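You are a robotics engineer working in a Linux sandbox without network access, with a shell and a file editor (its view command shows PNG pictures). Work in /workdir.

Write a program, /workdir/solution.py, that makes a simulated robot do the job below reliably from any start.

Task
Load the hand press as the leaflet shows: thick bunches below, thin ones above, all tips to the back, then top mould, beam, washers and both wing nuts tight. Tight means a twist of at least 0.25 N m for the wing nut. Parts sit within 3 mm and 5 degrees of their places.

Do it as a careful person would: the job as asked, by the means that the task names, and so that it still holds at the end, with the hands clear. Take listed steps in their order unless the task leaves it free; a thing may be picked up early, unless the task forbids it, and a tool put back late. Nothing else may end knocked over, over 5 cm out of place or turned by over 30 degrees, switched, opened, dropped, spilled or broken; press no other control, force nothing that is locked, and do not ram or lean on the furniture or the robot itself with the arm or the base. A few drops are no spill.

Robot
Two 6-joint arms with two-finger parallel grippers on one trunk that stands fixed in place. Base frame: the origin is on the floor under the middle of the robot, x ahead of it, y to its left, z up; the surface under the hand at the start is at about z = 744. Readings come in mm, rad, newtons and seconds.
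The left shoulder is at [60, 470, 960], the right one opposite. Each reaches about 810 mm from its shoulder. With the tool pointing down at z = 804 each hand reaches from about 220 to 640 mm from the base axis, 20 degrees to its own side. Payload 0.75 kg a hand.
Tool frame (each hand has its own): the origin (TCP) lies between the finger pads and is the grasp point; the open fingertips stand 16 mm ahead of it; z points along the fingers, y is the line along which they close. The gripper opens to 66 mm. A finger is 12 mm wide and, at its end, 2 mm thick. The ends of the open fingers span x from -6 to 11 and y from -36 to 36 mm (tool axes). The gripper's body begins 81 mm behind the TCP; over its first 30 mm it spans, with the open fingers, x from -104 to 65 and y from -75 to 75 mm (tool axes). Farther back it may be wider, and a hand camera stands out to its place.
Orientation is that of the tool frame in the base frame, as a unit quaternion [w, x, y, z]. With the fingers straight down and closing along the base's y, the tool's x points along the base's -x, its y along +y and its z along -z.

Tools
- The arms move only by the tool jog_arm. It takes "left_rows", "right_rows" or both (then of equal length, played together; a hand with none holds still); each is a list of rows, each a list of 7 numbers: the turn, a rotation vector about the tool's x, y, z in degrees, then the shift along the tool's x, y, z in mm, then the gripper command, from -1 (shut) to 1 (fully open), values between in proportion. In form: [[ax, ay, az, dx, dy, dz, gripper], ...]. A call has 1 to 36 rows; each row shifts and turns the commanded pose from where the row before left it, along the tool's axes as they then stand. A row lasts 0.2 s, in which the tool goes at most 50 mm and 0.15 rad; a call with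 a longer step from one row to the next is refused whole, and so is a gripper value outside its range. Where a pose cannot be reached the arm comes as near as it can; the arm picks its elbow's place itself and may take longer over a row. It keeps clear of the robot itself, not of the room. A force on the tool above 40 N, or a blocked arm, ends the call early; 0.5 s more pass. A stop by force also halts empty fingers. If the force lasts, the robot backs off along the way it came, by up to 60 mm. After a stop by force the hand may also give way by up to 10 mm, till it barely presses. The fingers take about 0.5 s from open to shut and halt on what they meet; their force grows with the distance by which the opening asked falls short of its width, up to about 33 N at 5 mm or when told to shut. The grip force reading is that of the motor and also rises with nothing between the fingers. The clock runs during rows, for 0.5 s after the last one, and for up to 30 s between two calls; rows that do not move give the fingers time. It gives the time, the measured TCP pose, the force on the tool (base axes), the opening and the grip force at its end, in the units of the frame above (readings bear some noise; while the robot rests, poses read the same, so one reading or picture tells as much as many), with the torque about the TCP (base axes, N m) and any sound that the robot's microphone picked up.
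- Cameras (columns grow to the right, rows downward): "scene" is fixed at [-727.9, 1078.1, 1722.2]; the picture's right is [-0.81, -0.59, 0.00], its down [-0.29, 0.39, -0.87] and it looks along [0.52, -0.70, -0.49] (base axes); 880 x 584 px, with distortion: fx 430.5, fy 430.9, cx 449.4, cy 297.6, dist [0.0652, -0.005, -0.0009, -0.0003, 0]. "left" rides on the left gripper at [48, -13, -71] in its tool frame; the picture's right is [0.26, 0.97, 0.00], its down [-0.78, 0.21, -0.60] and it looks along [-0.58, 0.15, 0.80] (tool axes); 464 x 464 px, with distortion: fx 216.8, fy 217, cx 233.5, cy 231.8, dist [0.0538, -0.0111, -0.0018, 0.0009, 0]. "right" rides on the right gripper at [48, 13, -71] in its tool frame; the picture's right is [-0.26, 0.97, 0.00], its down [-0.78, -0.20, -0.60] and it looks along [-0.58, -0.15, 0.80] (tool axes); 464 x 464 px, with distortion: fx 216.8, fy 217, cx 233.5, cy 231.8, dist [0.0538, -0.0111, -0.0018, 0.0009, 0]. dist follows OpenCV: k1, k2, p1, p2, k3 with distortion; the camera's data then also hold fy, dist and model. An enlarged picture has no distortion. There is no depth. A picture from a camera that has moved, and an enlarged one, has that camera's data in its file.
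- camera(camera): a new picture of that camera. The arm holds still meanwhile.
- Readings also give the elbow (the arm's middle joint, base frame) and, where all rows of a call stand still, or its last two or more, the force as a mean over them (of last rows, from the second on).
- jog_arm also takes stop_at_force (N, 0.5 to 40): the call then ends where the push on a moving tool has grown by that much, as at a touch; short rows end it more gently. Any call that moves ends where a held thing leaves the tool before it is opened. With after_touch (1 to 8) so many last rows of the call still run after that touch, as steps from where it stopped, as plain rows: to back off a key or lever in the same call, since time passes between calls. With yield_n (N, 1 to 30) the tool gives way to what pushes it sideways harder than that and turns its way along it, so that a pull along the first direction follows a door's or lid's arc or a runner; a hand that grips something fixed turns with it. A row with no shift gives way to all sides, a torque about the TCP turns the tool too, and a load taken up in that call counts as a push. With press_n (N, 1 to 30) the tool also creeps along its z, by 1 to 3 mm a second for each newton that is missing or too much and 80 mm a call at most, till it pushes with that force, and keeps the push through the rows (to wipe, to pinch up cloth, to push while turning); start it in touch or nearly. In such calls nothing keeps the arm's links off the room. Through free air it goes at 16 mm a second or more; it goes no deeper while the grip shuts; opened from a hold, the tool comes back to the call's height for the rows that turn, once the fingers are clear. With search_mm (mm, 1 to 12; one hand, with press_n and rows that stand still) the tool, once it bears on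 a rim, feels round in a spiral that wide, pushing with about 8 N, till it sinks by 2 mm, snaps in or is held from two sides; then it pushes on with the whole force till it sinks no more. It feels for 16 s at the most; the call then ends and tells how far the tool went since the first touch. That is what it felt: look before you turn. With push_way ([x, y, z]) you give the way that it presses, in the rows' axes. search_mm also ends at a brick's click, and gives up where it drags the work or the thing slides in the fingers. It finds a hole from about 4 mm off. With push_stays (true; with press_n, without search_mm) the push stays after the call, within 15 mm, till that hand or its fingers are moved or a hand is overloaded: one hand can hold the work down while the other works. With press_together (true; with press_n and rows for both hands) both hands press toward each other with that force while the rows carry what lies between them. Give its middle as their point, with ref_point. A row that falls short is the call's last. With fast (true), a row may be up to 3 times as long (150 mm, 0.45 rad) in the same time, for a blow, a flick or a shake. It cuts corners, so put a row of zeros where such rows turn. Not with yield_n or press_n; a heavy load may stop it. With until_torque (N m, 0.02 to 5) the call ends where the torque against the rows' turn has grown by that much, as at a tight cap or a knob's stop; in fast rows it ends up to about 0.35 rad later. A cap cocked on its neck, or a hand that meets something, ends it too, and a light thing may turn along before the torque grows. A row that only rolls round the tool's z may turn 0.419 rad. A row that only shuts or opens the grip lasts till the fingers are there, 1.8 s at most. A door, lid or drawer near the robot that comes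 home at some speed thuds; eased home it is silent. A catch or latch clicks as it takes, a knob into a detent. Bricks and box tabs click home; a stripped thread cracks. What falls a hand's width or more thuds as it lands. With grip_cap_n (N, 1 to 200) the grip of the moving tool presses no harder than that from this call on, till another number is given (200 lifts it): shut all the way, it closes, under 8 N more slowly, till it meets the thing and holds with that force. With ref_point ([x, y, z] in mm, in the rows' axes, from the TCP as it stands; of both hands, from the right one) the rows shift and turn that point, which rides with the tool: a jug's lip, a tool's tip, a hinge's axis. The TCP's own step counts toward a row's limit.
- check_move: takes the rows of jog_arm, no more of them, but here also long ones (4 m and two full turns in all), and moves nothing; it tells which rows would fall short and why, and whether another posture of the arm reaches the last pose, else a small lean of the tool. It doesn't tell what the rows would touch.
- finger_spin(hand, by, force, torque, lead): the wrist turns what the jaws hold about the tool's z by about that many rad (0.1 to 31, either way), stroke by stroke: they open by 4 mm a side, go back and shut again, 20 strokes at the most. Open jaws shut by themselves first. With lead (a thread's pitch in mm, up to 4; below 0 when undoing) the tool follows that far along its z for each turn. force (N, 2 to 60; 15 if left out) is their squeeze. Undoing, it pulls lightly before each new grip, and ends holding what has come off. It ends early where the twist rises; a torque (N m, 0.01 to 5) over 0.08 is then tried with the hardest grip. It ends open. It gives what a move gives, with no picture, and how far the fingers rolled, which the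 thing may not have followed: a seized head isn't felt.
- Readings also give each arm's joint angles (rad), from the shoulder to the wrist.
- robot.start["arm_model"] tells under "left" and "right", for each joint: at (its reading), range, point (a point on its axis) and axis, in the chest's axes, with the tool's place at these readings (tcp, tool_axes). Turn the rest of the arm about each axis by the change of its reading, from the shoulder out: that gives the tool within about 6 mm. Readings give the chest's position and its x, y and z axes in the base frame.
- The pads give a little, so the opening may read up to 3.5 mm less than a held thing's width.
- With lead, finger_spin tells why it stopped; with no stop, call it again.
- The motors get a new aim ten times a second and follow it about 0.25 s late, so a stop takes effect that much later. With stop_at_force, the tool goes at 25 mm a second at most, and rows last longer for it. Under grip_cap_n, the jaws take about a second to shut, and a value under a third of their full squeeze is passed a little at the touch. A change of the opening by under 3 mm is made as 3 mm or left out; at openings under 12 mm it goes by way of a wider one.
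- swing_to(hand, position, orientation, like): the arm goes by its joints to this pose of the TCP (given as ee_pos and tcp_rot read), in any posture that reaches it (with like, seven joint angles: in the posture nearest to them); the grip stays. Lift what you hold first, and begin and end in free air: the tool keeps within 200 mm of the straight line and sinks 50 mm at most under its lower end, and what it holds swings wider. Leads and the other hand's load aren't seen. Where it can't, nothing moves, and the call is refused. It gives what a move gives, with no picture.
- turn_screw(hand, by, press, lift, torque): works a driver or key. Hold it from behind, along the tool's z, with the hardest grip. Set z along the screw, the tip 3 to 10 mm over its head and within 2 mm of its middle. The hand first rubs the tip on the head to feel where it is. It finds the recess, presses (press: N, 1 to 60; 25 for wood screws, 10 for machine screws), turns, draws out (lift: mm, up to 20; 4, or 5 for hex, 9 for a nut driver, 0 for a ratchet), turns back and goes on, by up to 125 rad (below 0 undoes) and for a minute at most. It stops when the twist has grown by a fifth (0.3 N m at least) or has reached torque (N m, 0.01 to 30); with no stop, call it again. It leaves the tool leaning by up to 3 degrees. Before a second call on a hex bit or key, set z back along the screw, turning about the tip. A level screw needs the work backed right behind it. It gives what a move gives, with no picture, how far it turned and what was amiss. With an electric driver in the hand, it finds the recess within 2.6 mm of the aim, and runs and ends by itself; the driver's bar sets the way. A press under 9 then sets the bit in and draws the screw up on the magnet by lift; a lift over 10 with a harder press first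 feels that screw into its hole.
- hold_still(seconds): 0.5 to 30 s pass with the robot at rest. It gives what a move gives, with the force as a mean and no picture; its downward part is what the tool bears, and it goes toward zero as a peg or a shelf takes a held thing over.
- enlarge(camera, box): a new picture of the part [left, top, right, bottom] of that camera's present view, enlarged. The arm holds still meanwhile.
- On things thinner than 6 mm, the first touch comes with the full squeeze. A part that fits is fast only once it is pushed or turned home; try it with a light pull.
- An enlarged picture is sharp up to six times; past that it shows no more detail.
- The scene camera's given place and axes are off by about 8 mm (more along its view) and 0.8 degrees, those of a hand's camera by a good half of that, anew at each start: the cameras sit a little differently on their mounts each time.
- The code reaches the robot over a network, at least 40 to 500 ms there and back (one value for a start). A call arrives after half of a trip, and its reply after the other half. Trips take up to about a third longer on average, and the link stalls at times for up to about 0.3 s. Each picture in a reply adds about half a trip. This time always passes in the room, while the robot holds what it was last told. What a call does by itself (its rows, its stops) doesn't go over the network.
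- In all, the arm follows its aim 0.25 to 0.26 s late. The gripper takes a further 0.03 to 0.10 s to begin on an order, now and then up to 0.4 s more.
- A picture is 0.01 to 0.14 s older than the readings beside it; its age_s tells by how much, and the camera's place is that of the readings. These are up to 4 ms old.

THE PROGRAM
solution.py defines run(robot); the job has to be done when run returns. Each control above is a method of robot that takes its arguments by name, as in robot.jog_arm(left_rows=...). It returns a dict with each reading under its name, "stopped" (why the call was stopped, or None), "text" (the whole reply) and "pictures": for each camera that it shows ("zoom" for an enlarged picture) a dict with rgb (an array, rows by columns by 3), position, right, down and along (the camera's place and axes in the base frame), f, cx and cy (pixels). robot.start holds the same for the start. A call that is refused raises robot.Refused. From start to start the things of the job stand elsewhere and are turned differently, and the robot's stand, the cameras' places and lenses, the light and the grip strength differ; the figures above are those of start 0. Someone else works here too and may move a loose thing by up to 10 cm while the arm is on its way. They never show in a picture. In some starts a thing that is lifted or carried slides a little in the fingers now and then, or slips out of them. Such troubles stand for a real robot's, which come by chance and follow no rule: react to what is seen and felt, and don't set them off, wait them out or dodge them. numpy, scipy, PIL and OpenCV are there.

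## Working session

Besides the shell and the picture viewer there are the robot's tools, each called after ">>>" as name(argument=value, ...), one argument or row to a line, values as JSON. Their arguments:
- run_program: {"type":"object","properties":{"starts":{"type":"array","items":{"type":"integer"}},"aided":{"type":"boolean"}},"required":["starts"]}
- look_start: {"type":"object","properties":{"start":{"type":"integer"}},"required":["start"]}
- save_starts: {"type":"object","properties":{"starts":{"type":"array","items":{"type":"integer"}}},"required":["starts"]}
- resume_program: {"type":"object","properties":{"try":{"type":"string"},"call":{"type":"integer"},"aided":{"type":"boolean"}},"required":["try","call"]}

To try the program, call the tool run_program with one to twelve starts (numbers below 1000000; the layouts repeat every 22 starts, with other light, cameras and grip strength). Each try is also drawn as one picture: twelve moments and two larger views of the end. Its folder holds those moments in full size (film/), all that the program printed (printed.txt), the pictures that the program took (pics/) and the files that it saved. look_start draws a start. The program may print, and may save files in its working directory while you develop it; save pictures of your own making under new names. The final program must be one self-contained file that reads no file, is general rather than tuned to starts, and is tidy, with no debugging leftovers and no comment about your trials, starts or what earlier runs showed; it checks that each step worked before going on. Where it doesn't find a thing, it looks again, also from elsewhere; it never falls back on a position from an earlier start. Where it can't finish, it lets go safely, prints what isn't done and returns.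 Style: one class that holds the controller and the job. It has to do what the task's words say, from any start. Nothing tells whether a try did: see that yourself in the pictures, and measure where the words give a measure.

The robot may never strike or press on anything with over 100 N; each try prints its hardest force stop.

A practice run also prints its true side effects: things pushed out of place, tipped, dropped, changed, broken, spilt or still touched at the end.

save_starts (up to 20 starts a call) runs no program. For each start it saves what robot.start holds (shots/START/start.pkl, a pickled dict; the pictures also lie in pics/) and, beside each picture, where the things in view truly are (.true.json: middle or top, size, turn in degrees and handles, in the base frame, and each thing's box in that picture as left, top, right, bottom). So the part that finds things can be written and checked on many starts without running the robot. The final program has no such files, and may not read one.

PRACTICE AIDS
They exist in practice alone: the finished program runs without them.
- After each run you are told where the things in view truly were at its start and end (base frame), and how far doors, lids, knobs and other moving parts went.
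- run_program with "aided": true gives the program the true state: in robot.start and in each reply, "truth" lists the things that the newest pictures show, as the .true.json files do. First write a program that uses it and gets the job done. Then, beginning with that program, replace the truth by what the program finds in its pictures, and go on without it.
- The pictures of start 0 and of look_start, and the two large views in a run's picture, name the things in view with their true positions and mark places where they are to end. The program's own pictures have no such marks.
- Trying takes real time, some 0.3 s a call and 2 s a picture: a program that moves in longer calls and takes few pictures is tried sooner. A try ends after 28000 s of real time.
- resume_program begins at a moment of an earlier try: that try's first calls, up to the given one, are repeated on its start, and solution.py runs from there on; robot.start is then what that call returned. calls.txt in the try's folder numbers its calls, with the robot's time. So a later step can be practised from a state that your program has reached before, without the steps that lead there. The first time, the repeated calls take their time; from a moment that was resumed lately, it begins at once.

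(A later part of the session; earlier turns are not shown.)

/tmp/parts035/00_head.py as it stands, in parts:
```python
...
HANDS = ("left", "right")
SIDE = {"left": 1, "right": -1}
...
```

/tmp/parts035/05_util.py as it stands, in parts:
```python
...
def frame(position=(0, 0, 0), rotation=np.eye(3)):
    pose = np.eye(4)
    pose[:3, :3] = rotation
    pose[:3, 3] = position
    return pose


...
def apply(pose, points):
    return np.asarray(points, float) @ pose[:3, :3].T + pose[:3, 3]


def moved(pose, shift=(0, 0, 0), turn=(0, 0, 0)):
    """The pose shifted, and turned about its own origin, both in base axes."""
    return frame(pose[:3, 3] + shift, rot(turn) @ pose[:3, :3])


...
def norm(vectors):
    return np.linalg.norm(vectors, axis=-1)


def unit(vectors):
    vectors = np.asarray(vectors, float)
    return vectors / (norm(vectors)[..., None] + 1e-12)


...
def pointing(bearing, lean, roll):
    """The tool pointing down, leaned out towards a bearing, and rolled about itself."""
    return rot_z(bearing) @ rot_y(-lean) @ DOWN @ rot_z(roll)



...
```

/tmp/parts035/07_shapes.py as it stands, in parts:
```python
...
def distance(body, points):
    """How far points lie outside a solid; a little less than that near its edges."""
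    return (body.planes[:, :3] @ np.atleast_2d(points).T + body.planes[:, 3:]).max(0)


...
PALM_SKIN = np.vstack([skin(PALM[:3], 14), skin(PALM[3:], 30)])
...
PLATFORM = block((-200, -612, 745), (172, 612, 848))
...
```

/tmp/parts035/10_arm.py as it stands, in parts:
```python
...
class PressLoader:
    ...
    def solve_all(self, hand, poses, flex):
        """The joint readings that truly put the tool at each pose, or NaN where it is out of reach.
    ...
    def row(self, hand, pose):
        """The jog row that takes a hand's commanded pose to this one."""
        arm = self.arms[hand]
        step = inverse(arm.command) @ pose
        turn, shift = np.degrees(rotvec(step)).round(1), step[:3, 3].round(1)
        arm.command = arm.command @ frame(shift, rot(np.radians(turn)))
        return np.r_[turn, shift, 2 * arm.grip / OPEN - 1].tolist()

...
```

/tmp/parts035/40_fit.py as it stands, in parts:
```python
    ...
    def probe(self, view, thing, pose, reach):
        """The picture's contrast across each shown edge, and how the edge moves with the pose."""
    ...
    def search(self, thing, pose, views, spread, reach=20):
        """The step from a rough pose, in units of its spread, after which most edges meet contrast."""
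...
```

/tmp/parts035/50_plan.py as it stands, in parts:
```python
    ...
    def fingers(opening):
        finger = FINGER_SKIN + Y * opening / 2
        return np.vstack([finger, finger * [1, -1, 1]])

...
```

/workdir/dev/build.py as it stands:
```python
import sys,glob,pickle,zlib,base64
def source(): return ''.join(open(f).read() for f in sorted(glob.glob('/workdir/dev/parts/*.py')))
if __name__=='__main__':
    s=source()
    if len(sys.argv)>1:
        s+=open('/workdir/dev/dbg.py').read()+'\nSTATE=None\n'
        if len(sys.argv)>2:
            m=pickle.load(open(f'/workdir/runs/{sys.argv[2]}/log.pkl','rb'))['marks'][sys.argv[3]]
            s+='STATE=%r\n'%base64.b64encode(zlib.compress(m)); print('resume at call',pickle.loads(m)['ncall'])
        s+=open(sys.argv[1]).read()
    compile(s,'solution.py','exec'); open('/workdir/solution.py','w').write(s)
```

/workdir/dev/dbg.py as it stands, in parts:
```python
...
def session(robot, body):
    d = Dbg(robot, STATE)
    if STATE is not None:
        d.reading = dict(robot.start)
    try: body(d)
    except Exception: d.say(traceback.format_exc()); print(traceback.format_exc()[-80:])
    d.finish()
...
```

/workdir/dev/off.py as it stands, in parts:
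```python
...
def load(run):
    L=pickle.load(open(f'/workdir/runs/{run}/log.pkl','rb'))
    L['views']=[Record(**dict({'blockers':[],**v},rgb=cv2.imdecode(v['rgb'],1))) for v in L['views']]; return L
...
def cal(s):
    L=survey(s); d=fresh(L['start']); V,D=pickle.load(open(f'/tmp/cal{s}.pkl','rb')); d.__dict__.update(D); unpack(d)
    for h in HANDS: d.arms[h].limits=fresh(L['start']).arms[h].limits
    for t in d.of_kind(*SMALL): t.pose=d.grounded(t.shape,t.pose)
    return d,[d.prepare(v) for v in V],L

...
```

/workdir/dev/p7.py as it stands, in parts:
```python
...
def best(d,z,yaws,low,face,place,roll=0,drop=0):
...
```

```bash
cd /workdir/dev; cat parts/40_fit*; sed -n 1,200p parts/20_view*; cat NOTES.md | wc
```

```text
    # ------------------------------------------------------------------ fitting edges

    @staticmethod
    def hidden(points, eye, solids):
        """Which points are hidden from the eye by one of the solids."""
        hidden = np.zeros(len(points), bool)
        for body in solids:
            near = points @ body.planes[:, :3].T + body.planes[:, 3] + 0.4
            far = body.planes[:, :3] @ eye + body.planes[:, 3] + 0.4
            doubtful = ~np.any((near > 0) & (far > 0), 1)
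            if doubtful.any():
                near = near[doubtful]
                share = near / (near - far + 1e-9)
                hidden[doubtful] |= np.where(near > 0, share, 0).max(1) < np.where(far > 0, share, 1).min(1)
        return hidden

    def shown_edges(self, view, thing, pose):
        """The edge samples that a view can show: their places, pixels and outward normals."""
        edges = thing.shape.edges
        points = apply(pose, edges[:, :3])
        along, walls = edges[:, 3:6] @ pose[:3, :3].T, edges[:, 6:9] @ pose[:3, :3].T
        to_eye = view.pose[:3, 3] - points
        points = points + edges[:, 9:] * unit(np.cross(along, to_eye))
        pixels = self.project(view, points)
        normals = unit(self.project(view, points + 0.1 * along) - pixels)[:, ::-1] * [-1, 1]
        face = np.sum(to_eye * walls, 1) <= 0
        wall = np.sum(to_eye * np.cross(walls, along), 1) > 0
        width = np.abs(np.sum((self.project(view, points + walls) - pixels) * normals, 1))
        normals[~face] *= -1
        shown = (face ^ wall) | (face & wall & (width > 3.5 * view.blur) & (not thing.matt))
        shown &= sample(view.free, pixels[None], cv2.INTER_NEAREST)[0] > 0
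        shown[shown] = ~self.hidden(points[shown], view.pose[:3, 3], view.blockers
                                    + placed(thing.shape.solids, pose) + thing.screens)
        return points[shown], pixels[shown], normals[shown]

    def probe(self, view, thing, pose, reach):
        """The picture's contrast across each shown edge, and how the edge moves with the pose."""
        points, pixels, normals = self.shown_edges(view, thing, pose)
        if len(points) < 6:
            return None
        scale = view.focal[0] / np.median((points - view.pose[:3, 3]) @ view.pose[:3, 2])
        span = max(2 * view.blur, reach * scale)
        steps = np.arange(-span - 3 * view.blur, span + 3.1 * view.blur, 0.5 * view.blur)
        line = pixels[:, None] + steps[:, None] * normals[:, None]
        aside = 2 * view.blur * normals[:, None, ::-1] * [-1, 1]
        profile = np.abs(sum(sample(view.light, line + k * aside, cv2.INTER_CUBIC) for k in (-1, 0, 1))) / 3
        shade = 128 * profile / np.sqrt(profile.mean(1, keepdims=True) + 0.01)
        change, trust = shade[:, 6:-3] - shade[:, 3:-6], sample(view.free, line[:, 4:-5]).astype(float)
        if thing.matt:
            tint = np.log(profile + 0.001) @ thing.shape.tint / 2
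            inner, outer, own = tint[:, :-9], tint[:, 9:], np.percentile(tint[:, steps < 0], 80)
            trust *= np.clip((inner - outer) / 0.35, 0, 1) * np.clip(2 - (own - inner) / 0.35, 0, 1)
            change = 3 * change - 2 * change.mean(2, keepdims=True)
        shifts = self.project(view, points[:, None] + 0.1 * np.eye(3)) - pixels[:, None]
        slopes = 10 * np.sum(shifts * normals[:, None], 2)
        return Record(rise=norm(change), trust=trust, steps=(steps[9:] + steps[:-9]) / 2, span=span, scale=scale,
                      slopes=np.hstack([slopes, np.cross(points - pose[:3, 3], slopes)]))

    @staticmethod
    def nearest_edges(probe):
        """How far from each sample the picture has an edge, and whether it has one."""
        rise, steps, inner, trust = probe.rise, probe.steps, probe.rise[:, 1:-1], probe.trust[:, 1:-1]
        peaks = (inner >= rise[:, :-2]) & (inner >= rise[:, 2:]) & (inner > 9) & (trust > 0.3)
        best = 1 + np.argmax(peaks * trust * np.sqrt(inner) * np.exp(-(steps[1:-1] / probe.span) ** 2 / 2), 1)
        before, top, after = (rise[np.arange(len(best)), best + k] for k in (-1, 0, 1))
        fine = (steps[1] - steps[0]) / 2 * (before - after) / np.minimum(before - 2 * top + after, -1e-3)
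        return np.where(peaks.any(1), steps[best] + fine, 0), peaks.any(1)

    def search(self, thing, pose, views, spread, reach=20):
        """The step from a rough pose, in units of its spread, after which most edges meet contrast."""
        probes = [probe for view in views if (probe := self.probe(view, thing, pose, reach))]
        if not probes:
            return np.zeros(6)
        steps, dice = np.linspace(-reach, reach, 81), np.random.default_rng(0)
        merit = np.array([np.interp(steps * p.scale, p.steps, row) for p in probes
                          for row in p.trust / (1 + (25 / (p.rise + 1e-3)) ** 2)])
        chosen = dice.permutation(len(merit))[:600]
        merit, slopes = merit[chosen], np.vstack([p.slopes / p.scale for p in probes])[chosen] @ spread * 40 / reach
        best = np.zeros((1, 6))
        for share in (1, 0.5, 0.25, 0.12, 0.06):
            tries = dice.normal(best[dice.integers(len(best), size=700)], share)
            soft = cv2.GaussianBlur(merit, (0, 1), 3 * share) - 0.5 * cv2.GaussianBlur(merit, (0, 1), 10)
            columns = np.clip(tries @ slopes.T + 40.5, 0, 80).astype(int)
            best = tries[np.argsort(-soft[np.arange(len(soft)), columns].sum(1))[:15]]
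        return best[0]

    def edge_terms(self, view, thing, pose, reach):
        """The normal equations that one view gives for a thing's pose, and how many edges it met."""
        probe = self.probe(view, thing, pose, reach)
        if not probe:
            return Record(stiff=np.zeros((6, 6)), pull=np.zeros(6), met=0, shown=0)
        miss, found = self.nearest_edges(probe)
        weight = found / (1 + (2.5 * miss / probe.span) ** 2) / (0.5 + 0.2 * probe.scale) ** 2
        return Record(stiff=probe.slopes.T * weight @ probe.slopes, pull=probe.slopes.T * weight @ miss,
                      met=np.sum(found & (np.abs(miss) < probe.span / 2)), shown=len(miss))

    def fit(self, thing, pose, views, spread, reaches=(3, 2, 1, 1), first=np.zeros(6)):
        """Moves a pose till a thing's edges lie on those in the views.

        `spread` says how far the pose may be off. The result holds the pose, the share of the
        shown edges that were met, their number, and the covariance of the pose.
        """
        state = np.r_[first, np.zeros(6 * len(views))]
        for reach in reaches:
            stiff, pull, met, shown = np.eye(len(state)), -state, 0, 0
            for k, view in enumerate(views):
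                link = spread @ np.eye(6, len(state))
                ray = pose[:3, 3] - view.pose[:3, 3]
                link[:, 6 * k + 6:6 * k + 12] = lever(ray) * VIEW_SPREAD
                link[:3, 6 * k + 6:6 * k + 9] += RANGE_SPREAD * np.outer(ray, unit(ray))
                terms = self.edge_terms(view, thing, moved(pose, *np.split(link @ state, 2)), reach)
                stiff, pull = stiff + link.T @ terms.stiff @ link, pull + link.T @ terms.pull
                met, shown = met + terms.met, shown + terms.shown
            state += np.linalg.solve(stiff, pull)
        return Record(pose=moved(pose, *np.split(spread @ state[:6], 2)), share=met / max(shown, 1), met=met,
                      merit=met - 2 * (shown - met), doubt=spread @ np.linalg.inv(stiff)[:6, :6] @ spread.T)

    def anchor(self, view):
        """Lines a view up on the press and what is stacked on it."""
        spread, start, state = 4 * VIEW_SPREAD, view.pose, np.zeros(6)
        stack = [thing for thing in self.of_kind(*LAYERS) if thing.done]
        for thing in stack:
            thing.screens = self.obstacles([thing])
        for reach in (3, 2, 1, 1):
            stiff, pull = np.diag(spread ** -2), -state / spread ** 2
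            for thing in stack:
                terms = self.edge_terms(view, thing, thing.pose, reach)
                link = -lever(thing.pose[:3, 3] - start[:3, 3])
                stiff, pull = stiff + link.T @ terms.stiff @ link, pull + link.T @ terms.pull
            state += np.linalg.solve(stiff, pull)
            view.pose = moved(start, *np.split(state, 2))

    def best_fit(self, thing, poses, views, spread, reach=12):
        """The best fit at or near any of some rough poses."""
        starts = [(poses[0], np.zeros(6)), *((pose, self.search(thing, pose, views, spread, reach)) for pose in poses)]
        return max((self.fit(thing, pose, views, spread, first=first) for pose, first in starts), key=lambda fit: fit.merit)
    # ------------------------------------------------------------------ pictures

    @staticmethod
    def stated_pose(picture):
        axes = np.column_stack([picture["right"], picture["down"], picture["along"]])
        return frame(picture["position"], Rotation.from_matrix(axes).as_matrix())

    @staticmethod
    def optics(picture):
        return Record(focal=np.array([picture["f"], picture.get("fy", picture["f"])]),
                      centre=np.array([picture["cx"], picture["cy"]]) - 0.5,
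                      dist=np.array(picture.get("dist", np.zeros(5)), float))

    def make_view(self, hand, picture):
        """A picture together with the joint readings and the true camera pose that go with it."""
        arm = self.arms[hand]
        pose, points, axes = self.chain(hand, arm.q)
        slopes = np.vstack([np.cross(axes, pose[:3, 3] - points).T, 200 * axes.T])
        drift = gap(pose, self.stated_pose(picture) @ inverse(arm.mount)) * np.repeat([1, 200], 3)
        q = arm.q + np.linalg.solve(slopes.T @ slopes + 900 * np.eye(6), slopes.T @ drift)
        view = Record(hand=hand, q=q, rgb=np.ascontiguousarray(picture["rgb"], np.uint8),
                      opening=self.opening(hand), pose=self.tool_at(hand, q) @ self.mount(hand),
                      blockers=[PLATFORM, *self.arm_solids(OTHER[hand])], **vars(self.optics(picture)))
        return self.prepare(view)

    def prepare(self, view):
        view.blur = max(1.0, np.sqrt(view.focal[0] / 400))
        view.light = cv2.GaussianBlur((view.rgb / np.float32(255)) ** 2, (0, 0), 0.8 * view.blur)
        view.free, view.play = self.past_fingers(view), np.zeros(6)
        return view

    def look(self, hand):
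        return self.make_view(hand, self.call("camera", camera=hand)["pictures"][hand])


    def lens(self, hand):
        """A hand's camera as it stands now, without a picture."""
        return Record(**vars(self.arms[hand].lens), pose=self.tool(hand) @ self.mount(hand))

    def zoom(self, hand, points, margin):
        """An enlarged picture that holds these points with a margin."""
        pixels = self.project(self.lens(hand), np.vstack([points + margin * way for way in (X, -X, Y, -Y, Z, -Z)]))
        low, high = pixels.min(0), pixels.max(0)
        size = max((high - low).max(), PICTURE / 6)
        if size > 0.8 * PICTURE:
            return self.look(hand)
        corner = np.clip((low + high - size) / 2, 0, PICTURE - size)
        reply = self.call("enlarge", camera=hand, box=[int(v) for v in (*corner, *(corner + size))])
        return self.make_view(hand, reply["pictures"]["zoom"])

    @staticmethod
    def project(view, points):
        """The pixels at which points show. Those behind the camera land far outside."""
        local = (np.asarray(points, float) - view.pose[:3, 3]) @ view.pose[:3, :3]
        flat = local[..., :2] / np.maximum(local[..., 2:], 0.05 * norm(local)[..., None] + 1e-6)
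        return PressLoader.distort(view, flat) * view.focal + view.centre

    @staticmethod
    def distort(view, flat):
        k1, k2, p1, p2, _ = view.dist
        x, y = np.moveaxis(np.clip(flat, -1.5, 1.5), -1, 0)
        r2 = np.minimum(x * x + y * y, 2.5)
        return flat * (1 + k1 * r2 + k2 * r2 * r2)[..., None] + np.stack(
            [2 * p1 * x * y + p2 * (r2 + 2 * x * x), 2 * p2 * x * y + p1 * (r2 + 2 * y * y)], -1)

    def undistort(self, view, pixels):
        flat = seen = (np.asarray(pixels, float) - view.centre) / view.focal
        for _ in range(6):
            flat = flat + seen - self.distort(view, flat)
        return flat

    def rays(self, view, pixels):
        flat = self.undistort(view, pixels)
        return unit(flat @ view.pose[:3, :2].T + view.pose[:3, 2])

    def on_level(self, view, pixels, height):
        """Where the rays through these pixels meet a level plane."""
        rays, eye = self.rays(view, pixels), view.pose[:3, 3]
        return eye + rays * (height - eye[2]) / np.minimum(rays[..., 2:], -0.05)

    def outline(self, view, points):
        """The outline of a convex solid in a view."""
        return cv2.convexHull(np.round(self.project(view, points)).astype(np.int32))

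    def past_fingers(self, view):
        """The mask of the pixels that the hand's own fingers leave free."""
        free = np.ones(view.rgb.shape[:2], np.uint8)
        for finger in self.hand_solids(view.pose @ inverse(self.mount(view.hand)), view.opening)[:2]:
            cv2.fillConvexPoly(free, self.outline(view, finger.corners), 0)
        return cv2.erode(free, np.ones((5, 5), np.uint8), iterations=1 + round(2 * view.blur ** 2),
                         borderValue=0)
     32     796    4416
```

```bash
cd /workdir/dev; cat dbg.py; cat b1.py; cat p7.py; grep -h -i "body" -r /workdir/runs/035_start3/printed.txt | head -3 | cut -c1-400
```

```text
import pickle, time, traceback, base64, zlib
np.set_printoptions(precision=2, suppress=True, linewidth=200)
class Dbg(PressLoader):
    def __init__(s, robot, state=None):
        s.ncall = 0; s.log = []; s.vlog = []; s.txt = open('log.txt', 'w'); s.marks = {}; s.fits = []
        if state is None: super().__init__(robot)
        else:
            s.__dict__.update(pickle.loads(zlib.decompress(base64.b64decode(state)))); s.robot = robot; unpack(s)
    def call(s, name, **k):
        t = time.time(); r = super().call(name, **k); s.ncall += 1
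        s.log.append(dict(n=s.ncall, name=name, k={a: b for a, b in k.items() if 'rows' not in a}, wall=time.time() - t, r={a: b for a, b in r.items() if a not in ('pictures', 'text')}, q={h: s.arms[h].q.copy() for h in HANDS}, cmd={h: s.arms[h].command.copy() for h in HANDS}))
        if r.get('stopped'): s.say('STOPPED', r['stopped'])
        odd = {a: b for a, b in r.items() if not a.startswith(('left_', 'right_', 'chest', 'clock', 'truth', 'text', 'pictures', 'stop', 'taken')) and 'joints allow' not in a}
        if odd and name != 'enlarge': s.say('ODD', odd)
        if 'truth' in r: s.truth = r['truth']
        return r
    def make_view(s, hand, picture):
        v = super().make_view(hand, picture); v.n = s.ncall
        d = {a: b for a, b in v.__dict__.items() if a not in ('light', 'free')}; d['rgb'] = cv2.imencode('.jpg', v.rgb, [cv2.IMWRITE_JPEG_QUALITY, 96, cv2.IMWRITE_JPEG_SAMPLING_FACTOR, cv2.IMWRITE_JPEG_SAMPLING_FACTOR_444])[1]; d['things'] = [(t.kind, t.pose.copy()) for t in s.things]; s.vlog.append(d); return v
    def refit(s, thing, views, *a, **k):
        f = super().refit(thing, views, *a, **k); s.fits.append(([v.n for v in views], thing.kind, f.pose)); return f
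    def say(s, *a): print('[%d %.0fs]' % (s.ncall, s.reading['clock']), *[round(float(x), 2) if isinstance(x, float) else x for x in a], file=s.txt, flush=True)
    def mark(s, name):
        D = {k: v for k, v in s.__dict__.items() if k not in ('robot', 'log', 'vlog', 'txt', 'marks', 'fits')}
        s.marks[name] = pickle.dumps(pack(D)); s.say('MARK', name)
        if name == str(globals().get('LAST')): raise SystemError('last')
    def finish(s, **extra):
        pickle.dump(dict(log=s.log, views=s.vlog, marks=s.marks, fits=s.fits, start=s.robot.start, **extra), open('log.pkl', 'wb'))
def session(robot, body):
    d = Dbg(robot, STATE)
    if STATE is not None:
        d.reading = dict(robot.start)
    try: body(d)
    except Exception: d.say(traceback.format_exc()); print(traceback.format_exc()[-80:])
    d.finish()
def mm(g): return (g * np.repeat([1, 1000], 3)).round(1)
def show(T): return np.r_[T[:3, 3], np.degrees(heading(T[:3, 0])), T[:2, 2] * 1000].round(1)

def pack(D):
    T = D['things']; ix = lambda v: ('#', T.index(v)) if isinstance(v, Thing) else v
    D = {k: ix(v) for k, v in D.items()}; D['things'] = [{k: ix(v) for k, v in vars(t).items() if k not in ('shape', 'screens')} for t in T]
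    D['arms'] = {h: Record(**{k: ix(v) for k, v in vars(a).items()}) for h, a in D['arms'].items()}; return D
def unpack(s):
    T = [Thing(t['kind'], t['pose']) for t in s.things]
    for t, u in zip(T, s.things): t.__dict__.update(u)
    s.things = T
    for o in [s, *T, *s.arms.values()]:
        for k, v in list(vars(o).items()):
            if isinstance(v, tuple) and len(v) == 2 and isinstance(v[0], str) and v[0] == '#': setattr(o, k, T[v[1]])
def get(d, kind): return [t for t in d.things if t.kind == kind][0]
def ball(c, r): return np.array(c) + r * np.r_[np.eye(3), -np.eye(3)]
def lag(d, h='left'): a = d.arms[h]; T, p, x = d.chain(h, a.q); return (np.linalg.solve(np.vstack([np.cross(x, T[:3, 3] - p).T, x.T]), gap(T, a.command)) * 1000).round(0)
def tell(d, name): d.say([(t['centre'], t['yaw'], t['tilt']) for t in getattr(d, 'truth', []) if name in t['name']])
def state(d, tag, h='left'): d.say(tag, d.tool(h)[:3, 3] - Z * d.table, 'open', d.opening(h), d.reading[h + '_grasp_force'], 'lag', lag(d, h), 'F', d.reading[h + '_wrist_force'], d.reading[h + '_ft_torque'])
from off import *
import re
for run in ['035_start4','035_start5','035_start12','033_start9','035_start3','035_start19']:
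    L=load(run); d=restore(L,list(L['marks'])[0]); last=-9
    for e in L['log']:
        for k,v in e['r'].items():
            if 'out of reach' in k and e['n']>last+4:
                last=e['n']; h=k.split()[0]; q=e['q'][h]; T,J,_=d.chain(h,q)
                P=np.vstack([PALM_SKIN,d.fingers(e['r'][h+'_opening'])]); D=distance(PLATFORM,apply(T,P)); i=D.argmin()
                print(run[4:],e['n'],h[0],T[:3,3].round(),'z',T[:3,2].round(1),'x',T[:3,0].round(1),'q',q,'d',D[i].round(),P[i].round(),apply(T,P[i]).round(),re.sub(r'the arm would|short by|row |mm and','',v)[:70])
from off import *
def best(d,z,yaws,low,face,place,roll=0,drop=0):
    b=0
    for h in HANDS:
        H=np.array([x.pose for x in pinches(yaws,low,face,0,0,(-SIDE[h]*place[0],place[1]),most=60,step=2)])
        for r in (roll,-roll):
            ax=X if yaws==[0] else Y
            G=np.array([moved(p,turn=ax*np.radians(r)) for p in H])
            for f in (1,-1):
                q=[d.solve_all(h,d.press.pose@frame(k*Z)@G,f)[:,2] for k in (z+drop,140)]
                b=max(b,np.nan_to_num(np.minimum(*q)).max())
    return '%3d'%(100*b)
for s in S20:
    d,V,L=cal(s)
    print('%2d'%s,'%3d'%min(norm(d.press.pose[:2,3]-d.arms[h].shoulder[:2]) for h in HANDS),'mid',*[best(d,36,(90,-90),21,(22,26),(x,0)) for x in (0,17.5,52.5)],
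      '| top',*[best(d,62,(90,-90),21,(21,34),p) for p in ((0,0),(0,-25),(85,0),(85,-15))],'r15',best(d,62,(90,-90),21,(21,34),(0,-15),15),
      '| beam',*[best(d,96,[0],5,(0,20),(x,0),0,6) for x in (0,40,70,100)],'r15',*[best(d,96,[0],5,(0,20),(x,0),15,6) for x in (0,40,70)])
```

```bash
cd /workdir/dev; cat > t17.py <<'E'
def body(d):
    rng=np.random.default_rng(1); out=[]
    for h in HANDS:
      arm=d.arms[h]; n=0
      while n<350:
        R=pointing(rng.uniform(-np.pi,np.pi),np.radians(rng.uniform(0,65)),rng.uniform(-np.pi,np.pi))
        y=SIDE[h]*rng.uniform(-50,760); top=rng.random()<.2
        p=np.array([rng.uniform(100,220),y,950]) if top else np.array([340,y,rng.uniform(745,850) if rng.random()<.4 else 755])
        way=-Z if top else -X
        P=np.array([frame(p+way*k,R) for k in np.arange(0,260,3)])
        S=np.vstack([PALM_SKIN,d.fingers(30)]); D=np.array([distance(PLATFORM,apply(T,S)).min() for T in P])
        if D.min()>-15 or D[0]<45: continue
        P=P[np.argmax(D<45):np.argmax(D<-15)+1][:35]
        if np.isnan(d.solve_all(h,P,1)).any(): continue
        keep=arm.command.copy(); arm.grip=30
        rows=[d.row(h,T) for T in P]; arm.command=keep
        r=d.robot.check_move(**{h+'_rows':rows}); n+=1
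        out.append((h,P,{k:v for k,v in r.items() if k!='pictures'}))
    pickle.dump(out,open('probe.pkl','wb'))
def run(robot): session(robot,body)
E
python3 build.py t17.py
```

```text
(no output)
```

>>> run_program(
  starts=[3],
  aided=true,
)

```text
start 3: the program ran to its end; ended at 257 s after 700 calls; force stops 0; side effects: none; picture: runs/036_start3/film.png
truly, at the start (base frame, mm): middle mould middle [388.0, 60.0, 759.0], turned -102.0 degrees; top mould middle [631.0, 360.0, 763.0], turned 82.0 degrees; press beam middle [510.0, 431.0, 756.0], turned -106.0 degrees; thick bunch middle [579.0, -242.0, 764.0], turned 177.0 degrees; thick bunch middle [500.0, -268.0, 764.0], turned -13.0 degrees; thick bunch middle [528.0, -521.0, 756.0], turned 20.0 degrees; thick bunch middle [484.0, -339.0, 764.0], turned -13.0 degrees; thick bunch middle [311.0, -469.0, 756.0], turned -25.0 degrees; thick bunch middle [469.0, -409.0, 764.0], turned 167.0 degrees; thin bunch middle [337.0, -184.0, 762.0], turned 172.0 degrees; thin bunch middle [229.0, -179.0, 754.0], turned 87.0 degrees; thin bunch middle [327.0, -255.0, 762.0], turned -8.0 degrees; thin bunch middle [535.0, -187.0, 754.0], turned -12.0 degrees; thin bunch middle [317.0, -326.0, 762.0], turned -8.0 degrees; thin bunch middle [192.0, -338.0, 754.0], turned -97.0 degrees; press washer middle [411.0, 346.0, 763.0], turned -103.0 degrees
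truly, at the end (base frame, mm): middle mould middle [388.0, 60.0, 759.0], turned -102.0 degrees; top mould middle [631.0, 360.0, 763.0], turned 82.0 degrees; press beam middle [510.0, 431.0, 756.0], turned -106.0 degrees; thick bunch middle [579.0, -242.0, 764.0], turned 177.0 degrees; thick bunch middle [500.0, -268.0, 764.0], turned -13.0 degrees; thick bunch middle [528.0, -521.0, 756.0], turned 20.0 degrees; thick bunch middle [484.0, -339.0, 764.0], turned -13.0 degrees; thick bunch middle [311.0, -469.0, 756.0], turned -25.0 degrees; thick bunch middle [469.0, -409.0, 764.0], turned 167.0 degrees; thin bunch middle [337.0, -184.0, 762.0], turned 172.0 degrees; thin bunch middle [229.0, -179.0, 754.0], turned 87.0 degrees; thin bunch middle [327.0, -255.0, 762.0], turned -8.0 degrees; thin bunch middle [535.0, -187.0, 754.0], turned -12.0 degrees; thin bunch middle [317.0, -326.0, 762.0], turned -8.0 degrees; thin bunch middle [192.0, -338.0, 754.0], turned -97.0 degrees; press washer middle [411.0, 346.0, 763.0], turned -103.0 degrees
```

```bash
cd /workdir/dev; cat > b2.py <<'E'
from off import *
O=pickle.load(open('/workdir/runs/036_start3/probe.pkl','rb'))
for h,P,r in O[:3]: print(list(r)[:5],r['text'][:700],'\n')
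print(sum('body' in r['text'] for h,P,r in O))
E
./py b2.py
```

```text
['stopped', 'text', 'left hand would fall short', 'truth'] left hand would fall short: row 19, 20, 21, 22, 23, 24, 25, 26, 27, 28 (row 19: the arm would meet the robot's body; short by 5.0 mm and 0.0 rad; no clear posture reaches the last pose from here) 

['stopped', 'text', 'left hand would fall short', 'truth'] left hand would fall short: row 17, 18, 19, 20, 21, 22 (row 17: the arm would meet the robot's body; short by 5.0 mm and 0.0 rad; no clear posture reaches the last pose from here; it does with the tool turned by [-0.017, 0.262, 0.035] rad about the base axes) 

['stopped', 'text', 'left hand would fall short', 'truth'] left hand would fall short: row 20, 21, 22, 23, 24, 25, 26, 27, 28, 29, 30, 31, 32, 33, 34, 35 (row 20: the arm would meet the robot's body; short by 5.0 mm and 0.0 rad; no clear posture reaches the last pose from here) 

590
```

```bash
cd /workdir/dev; cat > b2.py <<'E'
from off import *
import re
O=pickle.load(open('/workdir/runs/036_start3/probe.pkl','rb')); d,V,L=cal(3)
S=np.vstack([PALM_SKIN,d.fingers(30)]); LIM=[]; FREE=[]
for h,P,r in O:
    m=re.search(r"\(row (\d+): the arm would meet the robot's body; short by ([\d.]+) mm and ([\d.]+)",r['text'])
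    w=unit(P[1,:3,3]-P[0,:3,3])
    if m and int(m[1])>1: LIM.append((h,moved(P[int(m[1])-1],-w*float(m[2])),w))
    elif m: print('row1',P[0,:3,3],m[2],end=';')
    elif 'short' not in r['text'] or 'no row' in r['text']: FREE.append((h,P[-1],w))
pickle.dump((LIM,FREE),open('/tmp/lim.pkl','wb'))
print(len(LIM),len(FREE))
rows=[]
for h,T,w in LIM:
    D=distance(PLATFORM,apply(T,S)); i=D.argmin(); rows.append([w[2],abs(T[1,3]),T[2,3],D[i],*S[i],*apply(T,S[i])])
rows=np.array(rows)
for top in (0,-1):
  for y in range(0,760,95):
    m=(rows[:,0]==top)&(rows[:,1]>y)&(rows[:,1]<=y+95)
    if m.any(): print(top,y,m.sum(),np.percentile(rows[m,3],[0,10,50,90,100]).round(),sum(w[2]==top and y<abs(T[1,3])<=y+95 for h,T,w in FREE))
E
./py b2.py
```

```text
row1 [145.15 515.29 911.  ] 69.0;row1 [102.87 511.22 917.  ] 105.0;row1 [108.21 468.41 908.  ] 87.0;row1 [119.8  582.39 908.  ] 104.0;row1 [137.52 557.06 908.  ] 114.0;row1 [123.95 565.58 908.  ] 131.0;row1 [104.31 532.86 908.  ] 130.0;row1 [128.54 370.5  914.  ] 44.0;row1 [141.73 449.5  908.  ] 53.0;row1 [124.56 570.19 914.  ] 163.0;row1 [135.36 399.19 908.  ] 33.0;row1 [110.7  416.46 908.  ] 58.0;row1 [100.87 559.4  914.  ] 142.0;row1 [113.56 305.84 917.  ] 5.0;row1 [156.24 401.46 917.  ] 35.0;row1 [177.32 472.43 929.  ] 58.0;row1 [157.26 488.05 914.  ] 27.0;row1 [115.34 664.6  908.  ] 136.0;row1 [183.54 480.03 908.  ] 14.0;row1 [ 145.21 -414.06  914.  ] 35.0;row1 [ 152.62 -540.85  914.  ] 54.0;row1 [ 177.72 -501.19  908.  ] 44.0;row1 [ 148.39 -452.68  908.  ] 40.0;row1 [ 109.21 -370.27  911.  ] 18.0;row1 [ 137.89 -401.91  908.  ] 25.0;row1 [ 165.06 -468.56  920.  ] 57.0;row1 [ 124.82 -474.78  908.  ] 72.0;row1 [ 167.95 -524.94  908.  ] 46.0;row1 [ 159.93 -533.28  908.  ] 58.0;row1 [ 149.6  -419.53  914.  ] 53.0;row1 [ 136.99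 -555.65  908.  ] 67.0;row1 [ 105.23 -604.27  911.  ] 90.0;row1 [ 102.52 -442.53  914.  ] 55.0;557 33
0 0 71 [-13.  -7.   3.  14.  24.] 2
0 95 68 [-10.  -3.   4.  17.  21.] 1
0 190 64 [-13.  -5.   6.  15.  21.] 2
0 285 72 [-10.  -6.   4.  17.  22.] 4
0 380 67 [-12.  -5.   4.  16.  24.] 1
0 475 54 [-12.  -2.   4.  15.  26.] 1
0 570 50 [-13.  -5.   3.  15.  20.] 11
0 665 11 [-14. -11.  -1.   2.   2.] 2
```

```bash
cd /workdir/dev; cat > b3.py <<'E'
from off import *
from scipy.optimize import least_squares
d,V,L=cal(3)
LIM,FREE=pickle.load(open('/tmp/lim.pkl','rb'))
T=np.array([t for h,t,w in LIM if abs(t[1,3])<480])
S=np.vstack([PALM_SKIN,d.fingers(30)])
def boxd(P,x0,z0):
    a=np.stack([P[...,0]-x0,P[...,2]-z0],-1); return norm(np.maximum(a,0))+np.minimum(a.max(-1),0)
W=np.einsum('nij,kj->nki',T[:,:3,:3],S)+T[:,None,:3,3]
for x0,z0 in product((166,172,178),(836,842,848,854,860,866,872)):
    D=boxd(W,x0,z0).min(1); print(x0,z0,D.mean().round(1),D.std().round(1),end=' | ')
D=boxd(W,172,848); i=D.argmin(1); D=D.min(1)
print()
import collections
G=collections.defaultdict(list)
for k,dd,w in zip(i,D,W): G[tuple((np.r_[S[k,0],abs(S[k,1]),S[k,2]]/25).round()*25)].append((dd,w[k,2]))
for k,v in sorted(G.items()):
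    if len(v)>4: print(np.array(k),len(v),np.percentile(np.array(v)[:,0],[0,25,50,75,100]).round(),np.percentile(np.array(v)[:,1],[0,50,100]).round())
E
./py b3.py
```

```text
166 836 13.1 9.7 | 166 842 11.0 9.8 | 166 848 9.0 10.3 | 166 854 7.2 10.9 | 166 860 5.6 11.8 | 166 866 4.2 12.8 | 166 872 2.8 14.0 | 172 836 8.8 9.6 | 172 842 6.7 9.4 | 172 848 4.6 9.5 | 172 854 2.7 10.0 | 172 860 1.0 10.7 | 172 866 -0.6 11.6 | 172 872 -2.0 12.7 | 178 836 4.8 9.9 | 178 842 2.4 9.3 | 178 848 0.4 9.1 | 178 854 -1.6 9.2 | 178 860 -3.5 9.8 | 178 866 -5.2 10.5 | 178 872 -6.7 11.5 | 
[-100.   25. -125.] 8 [ 0.  7.  7. 10. 14.] [774. 823. 849.]
[-100.   25. -100.] 26 [-12.  -3.   1.   8.  23.] [754. 838. 870.]
[ -75.   25. -100.] 8 [-11.  -3.  -1.   5.  13.] [837. 847. 859.]
[-25.  25. -25.] 7 [ 6. 11. 14. 17. 24.] [841. 855. 860.]
[-25.  50. -50.] 6 [18. 19. 21. 22. 31.] [835. 850. 861.]
[ -25.   75. -100.] 7 [-2.  0.  2.  3.  4.] [823. 838. 845.]
[-25.  75. -75.] 28 [-6.  3.  5.  8. 18.] [822. 843. 862.]
[ -0.  25. -25.] 6 [10. 17. 18. 19. 20.] [851. 854. 857.]
[ 0. 25.  0.] 24 [-9.  3.  8. 16. 29.] [839. 848. 864.]
[-0. 25. 25.] 136 [-14.  -4.   5.  15.  45.] [737. 824. 891.]
[ -0.  75. -75.] 6 [ 0.  1.  5.  6. 15.] [848. 849. 854.]
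[ 25.  25. -25.] 11 [ 1.  8. 11. 15. 20.] [844. 852. 855.]
[  25.   75. -100.] 20 [-6. -3. -1.  1.  3.] [796. 833. 849.]
[ 25.  75. -75.] 60 [-5.  2.  4.  7. 16.] [800. 840. 861.]
[  75.   25. -100.] 8 [-13. -11.  -7.  -3.   3.] [818. 831. 844.]
[ 75.  25. -75.] 53 [-13.  -6.  -2.   1.  44.] [788. 835. 892.]
```

```bash
cd /workdir/dev; cat > b4.py <<'E'
from off import *
from scipy.optimize import least_squares
LIM,FREE=pickle.load(open('/tmp/lim.pkl','rb'))
T=np.array([t for h,t,w in LIM if abs(t[1,3])<480])
def boxd(P,x0,z0):
    a=np.stack([P[...,0]-x0,P[...,2]-z0],-1); return norm(np.maximum(a,0))+np.minimum(a.max(-1),0)
def res(p):
    c=p[1:].reshape(-1,4); S=np.vstack([c[:,:3],c[:,:3]*[1,-1,1]]); r=np.tile(c[:,3],2)
    W=np.einsum('nij,kj->nki',T[:,:3,:3],S)+T[:,None,:3,3]
    return (boxd(W,172,p[0])-r)
rng=np.random.default_rng(0); best=[]
for t in range(12):
    c=np.array([[4,15,10,8],[0,20,-20,20],[0,25,-45,25],[0,25,-70,25],[0,55,-95,28],[0,0,-95,30],[-85,0,-110,28],[-50,0,-110,28],[40,0,-95,25],[0,0,-160,40],[0,0,-200,40]],float)+rng.normal(0,4,(11,4))
    p0=np.r_[848,c.ravel()]
    s=least_squares(lambda p:np.r_[res(p).min(1),(p-p0)*.02],p0,loss='soft_l1',max_nfev=80); best.append((s.cost,s.x))
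best.sort(key=lambda b:b[0])
for c,p in best[:2]:
    R=res(p); print(c,p[0],np.percentile(R.min(1),[0,2,10,50,90,98,100])); print(np.c_[p[1:].reshape(-1,4),np.bincount(R.argmin(1)%11,minlength=11)].round())
E
./py b4.py
```

```text
1031.6346801769964 834.7323025515177 [-23.79  -7.89  -3.95   0.06   2.77  19.96  57.47]
[[   5.   33.   13.    9.  153.]
 [   1.   35.  -17.   23.   58.]
 [   3.   34.  -54.   39.   68.]
 [  -2.   26.  -70.   29.    0.]
 [  -1.   45.  -88.   39.   91.]
 [  -2.    3.  -91.   29.    0.]
 [ -82.    2. -116.   38.   28.]
 [ -42.   -1. -115.   27.    0.]
 [  58.   -7.  -82.   11.   35.]
 [   3.    1. -161.   43.    1.]
 [  -6.    5. -200.   38.    0.]]
1032.0050264706947 834.7920241825809 [-23.72  -8.06  -3.94   0.08   2.75  19.97  57.47]
[[   5.   33.   12.    9.  154.]
 [   1.   35.  -17.   23.   58.]
 [   3.   34.  -54.   39.   68.]
 [   3.   25.  -71.   22.    0.]
 [  -1.   45.  -89.   39.   92.]
 [  -5.   -8.  -99.   35.    0.]
 [ -82.    2. -116.   38.   28.]
 [ -51.   -1. -120.   25.    0.]
 [  59.    8.  -82.   10.   34.]
 [  -2.   -1. -176.   42.    0.]
 [   2.    7. -202.   40.    0.]]
```

```bash
cd /workdir/dev; sed -i 's/d.fingers(30)/d.fingers(66)/; s/(166,172,178),(836,842,848,854,860,866,872)/(168,172,176),(830,836,842,848)/' b3.py; ./py b3.py; sed -i "s/d.fingers(e\['r'\]\[h+'_opening'\])/d.fingers(66)/; s/'z',T.*'q',q,/e['r'][h+'_opening'],/; s/\[:70\]/[:50]/" b1.py; ./py b1.py | grep -i "body\|meet"
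```

```text
168 830 9.6 7.5 | 168 836 7.5 7.2 | 168 842 5.7 7.3 | 168 848 3.9 7.9 | 172 830 6.6 7.9 | 172 836 4.6 7.2 | 172 842 2.7 7.0 | 172 848 0.9 7.3 | 176 830 3.8 8.4 | 176 836 1.7 7.5 | 176 842 -0.3 7.0 | 176 848 -2.0 7.0 | 
[-100.   25. -125.] 8 [ 0.  7.  7. 10. 14.] [774. 823. 849.]
[-100.   25. -100.] 24 [-12.  -3.  -1.   5.  23.] [754. 838. 870.]
[ -75.   25. -100.] 6 [-11.  -4.  -2.  -0.   4.] [837. 846. 852.]
[-25.  50. -50.] 9 [ 4.  6.  7.  9. 14.] [795. 847. 856.]
[ -25.   75. -100.] 7 [-2.  0.  2.  3.  4.] [823. 838. 845.]
[-25.  75. -75.] 23 [-6.  3.  4.  6. 14.] [822. 839. 854.]
[-0. 25. 25.] 161 [-20.  -7.   0.   5.  51.] [727. 817. 886.]
[ -0.  50. -25.] 8 [0. 3. 4. 6. 7.] [846. 848. 849.]
[ 0. 50.  0.] 16 [-5.  1.  3.  5. 21.] [828. 844. 857.]
[ 25.  50. -50.] 16 [-4.  2.  6.  8. 10.] [821. 844. 853.]
[ 25.  50. -25.] 11 [-5. -0.  2.  4.  7.] [841. 847. 849.]
[  25.   75. -100.] 20 [-6. -3. -1.  1.  3.] [796. 833. 849.]
[ 25.  75. -75.] 50 [-5.  1.  3.  5.  8.] [800. 839. 854.]
[  75.   25. -100.] 8 [-13. -11.  -7.  -3.   3.] [818. 831. 844.]
[ 75.  25. -75.] 47 [-13.  -8.  -3.   0.  44.] [788. 835. 892.]
start4 219 r [331.  80. 784.] 19.9 d 0.0 [-104.  -22. -135.] [172.  73. 848.] 1 (1:  meet the robot's body;  7.0  0.0 rad)
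start4 242 r [338.   3. 807.] 19.9 d 5.0 [-104.  -22. -135.] [172.   1. 853.] 2 (2:  meet the robot's body;  9.0  0.0 rad)
start4 269 r [339.   2. 805.] 19.9 d 3.0 [-104.  -22. -135.] [173.  -0. 851.] 2 (2:  meet the robot's body;  9.0  0.0 rad)
start4 294 r [338.   2. 806.] 19.9 d 3.0 [-104.  -22. -135.] [172.  -1. 851.] 2 (2:  meet the robot's body;  10.0  0.0 rad)
start5 436 l [ 330. -166.  756.] 23.5 d 7.0 [-104.   22. -135.] [ 179. -124.  825.] 1 (1:  meet the robot's body;  9.0  0.017 rad)
start9 404 r [ 324. -151.  764.] 24.1 d 6.0 [-104.  -22. -135.] [ 178. -132.  854.] 1 (1:  meet the robot's body;  5.0  0.0 rad)
start9 559 l [273. 326. 755.] 26.9 d 1.0 [ -22.  -75. -112.] [173. 267. 827.] 1 (1:  meet the robot's body;  7.0  0.0 rad)
start3 405 r [ 225. -312.  797.] 23.6 d 11.0 [-15.  52. -31.] [ 183. -293.  839.] 23 (23:  meet the robot's body;  10.0  0.052 rad)
start3 413 r [ 209. -294.  835.] 23.6 d 1.0 [15. 43. -8.] [ 172. -271.  849.] 16 (16:  meet the robot's body;  3.0  0.052 rad)
start3 418 r [ 202. -276.  799.] 23.6 d -13.0 [  7.  51. -27.] [ 159. -260.  835.] 1 (1:  meet the robot's body;  8.0  0.07 rad)
start3 425 r [ 210. -301.  834.] 23.6 d 1.0 [15. 43. -8.] [ 173. -278.  848.] 22 (22:  meet the robot's body;  3.0  0.052 rad)
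start3 431 r [ 201. -290.  777.] 23.6 d -14.0 [ -1.  57. -44.] [ 158. -270.  831.] 1 (1:  meet the robot's body;  7.0  0.017 rad)
start3 439 r [ 210. -300.  834.] 24.5 d 0.0 [15. 43. -8.] [ 172. -278.  848.] 17 (17:  meet the robot's body;  3.0  0.052 rad)
start3 444 r [ 200. -290.  804.] 24.5 d -13.0 [  7.  47. -16.] [ 159. -283.  832.] 1 (1:  meet the robot's body;  11.0  0.035 rad)
```

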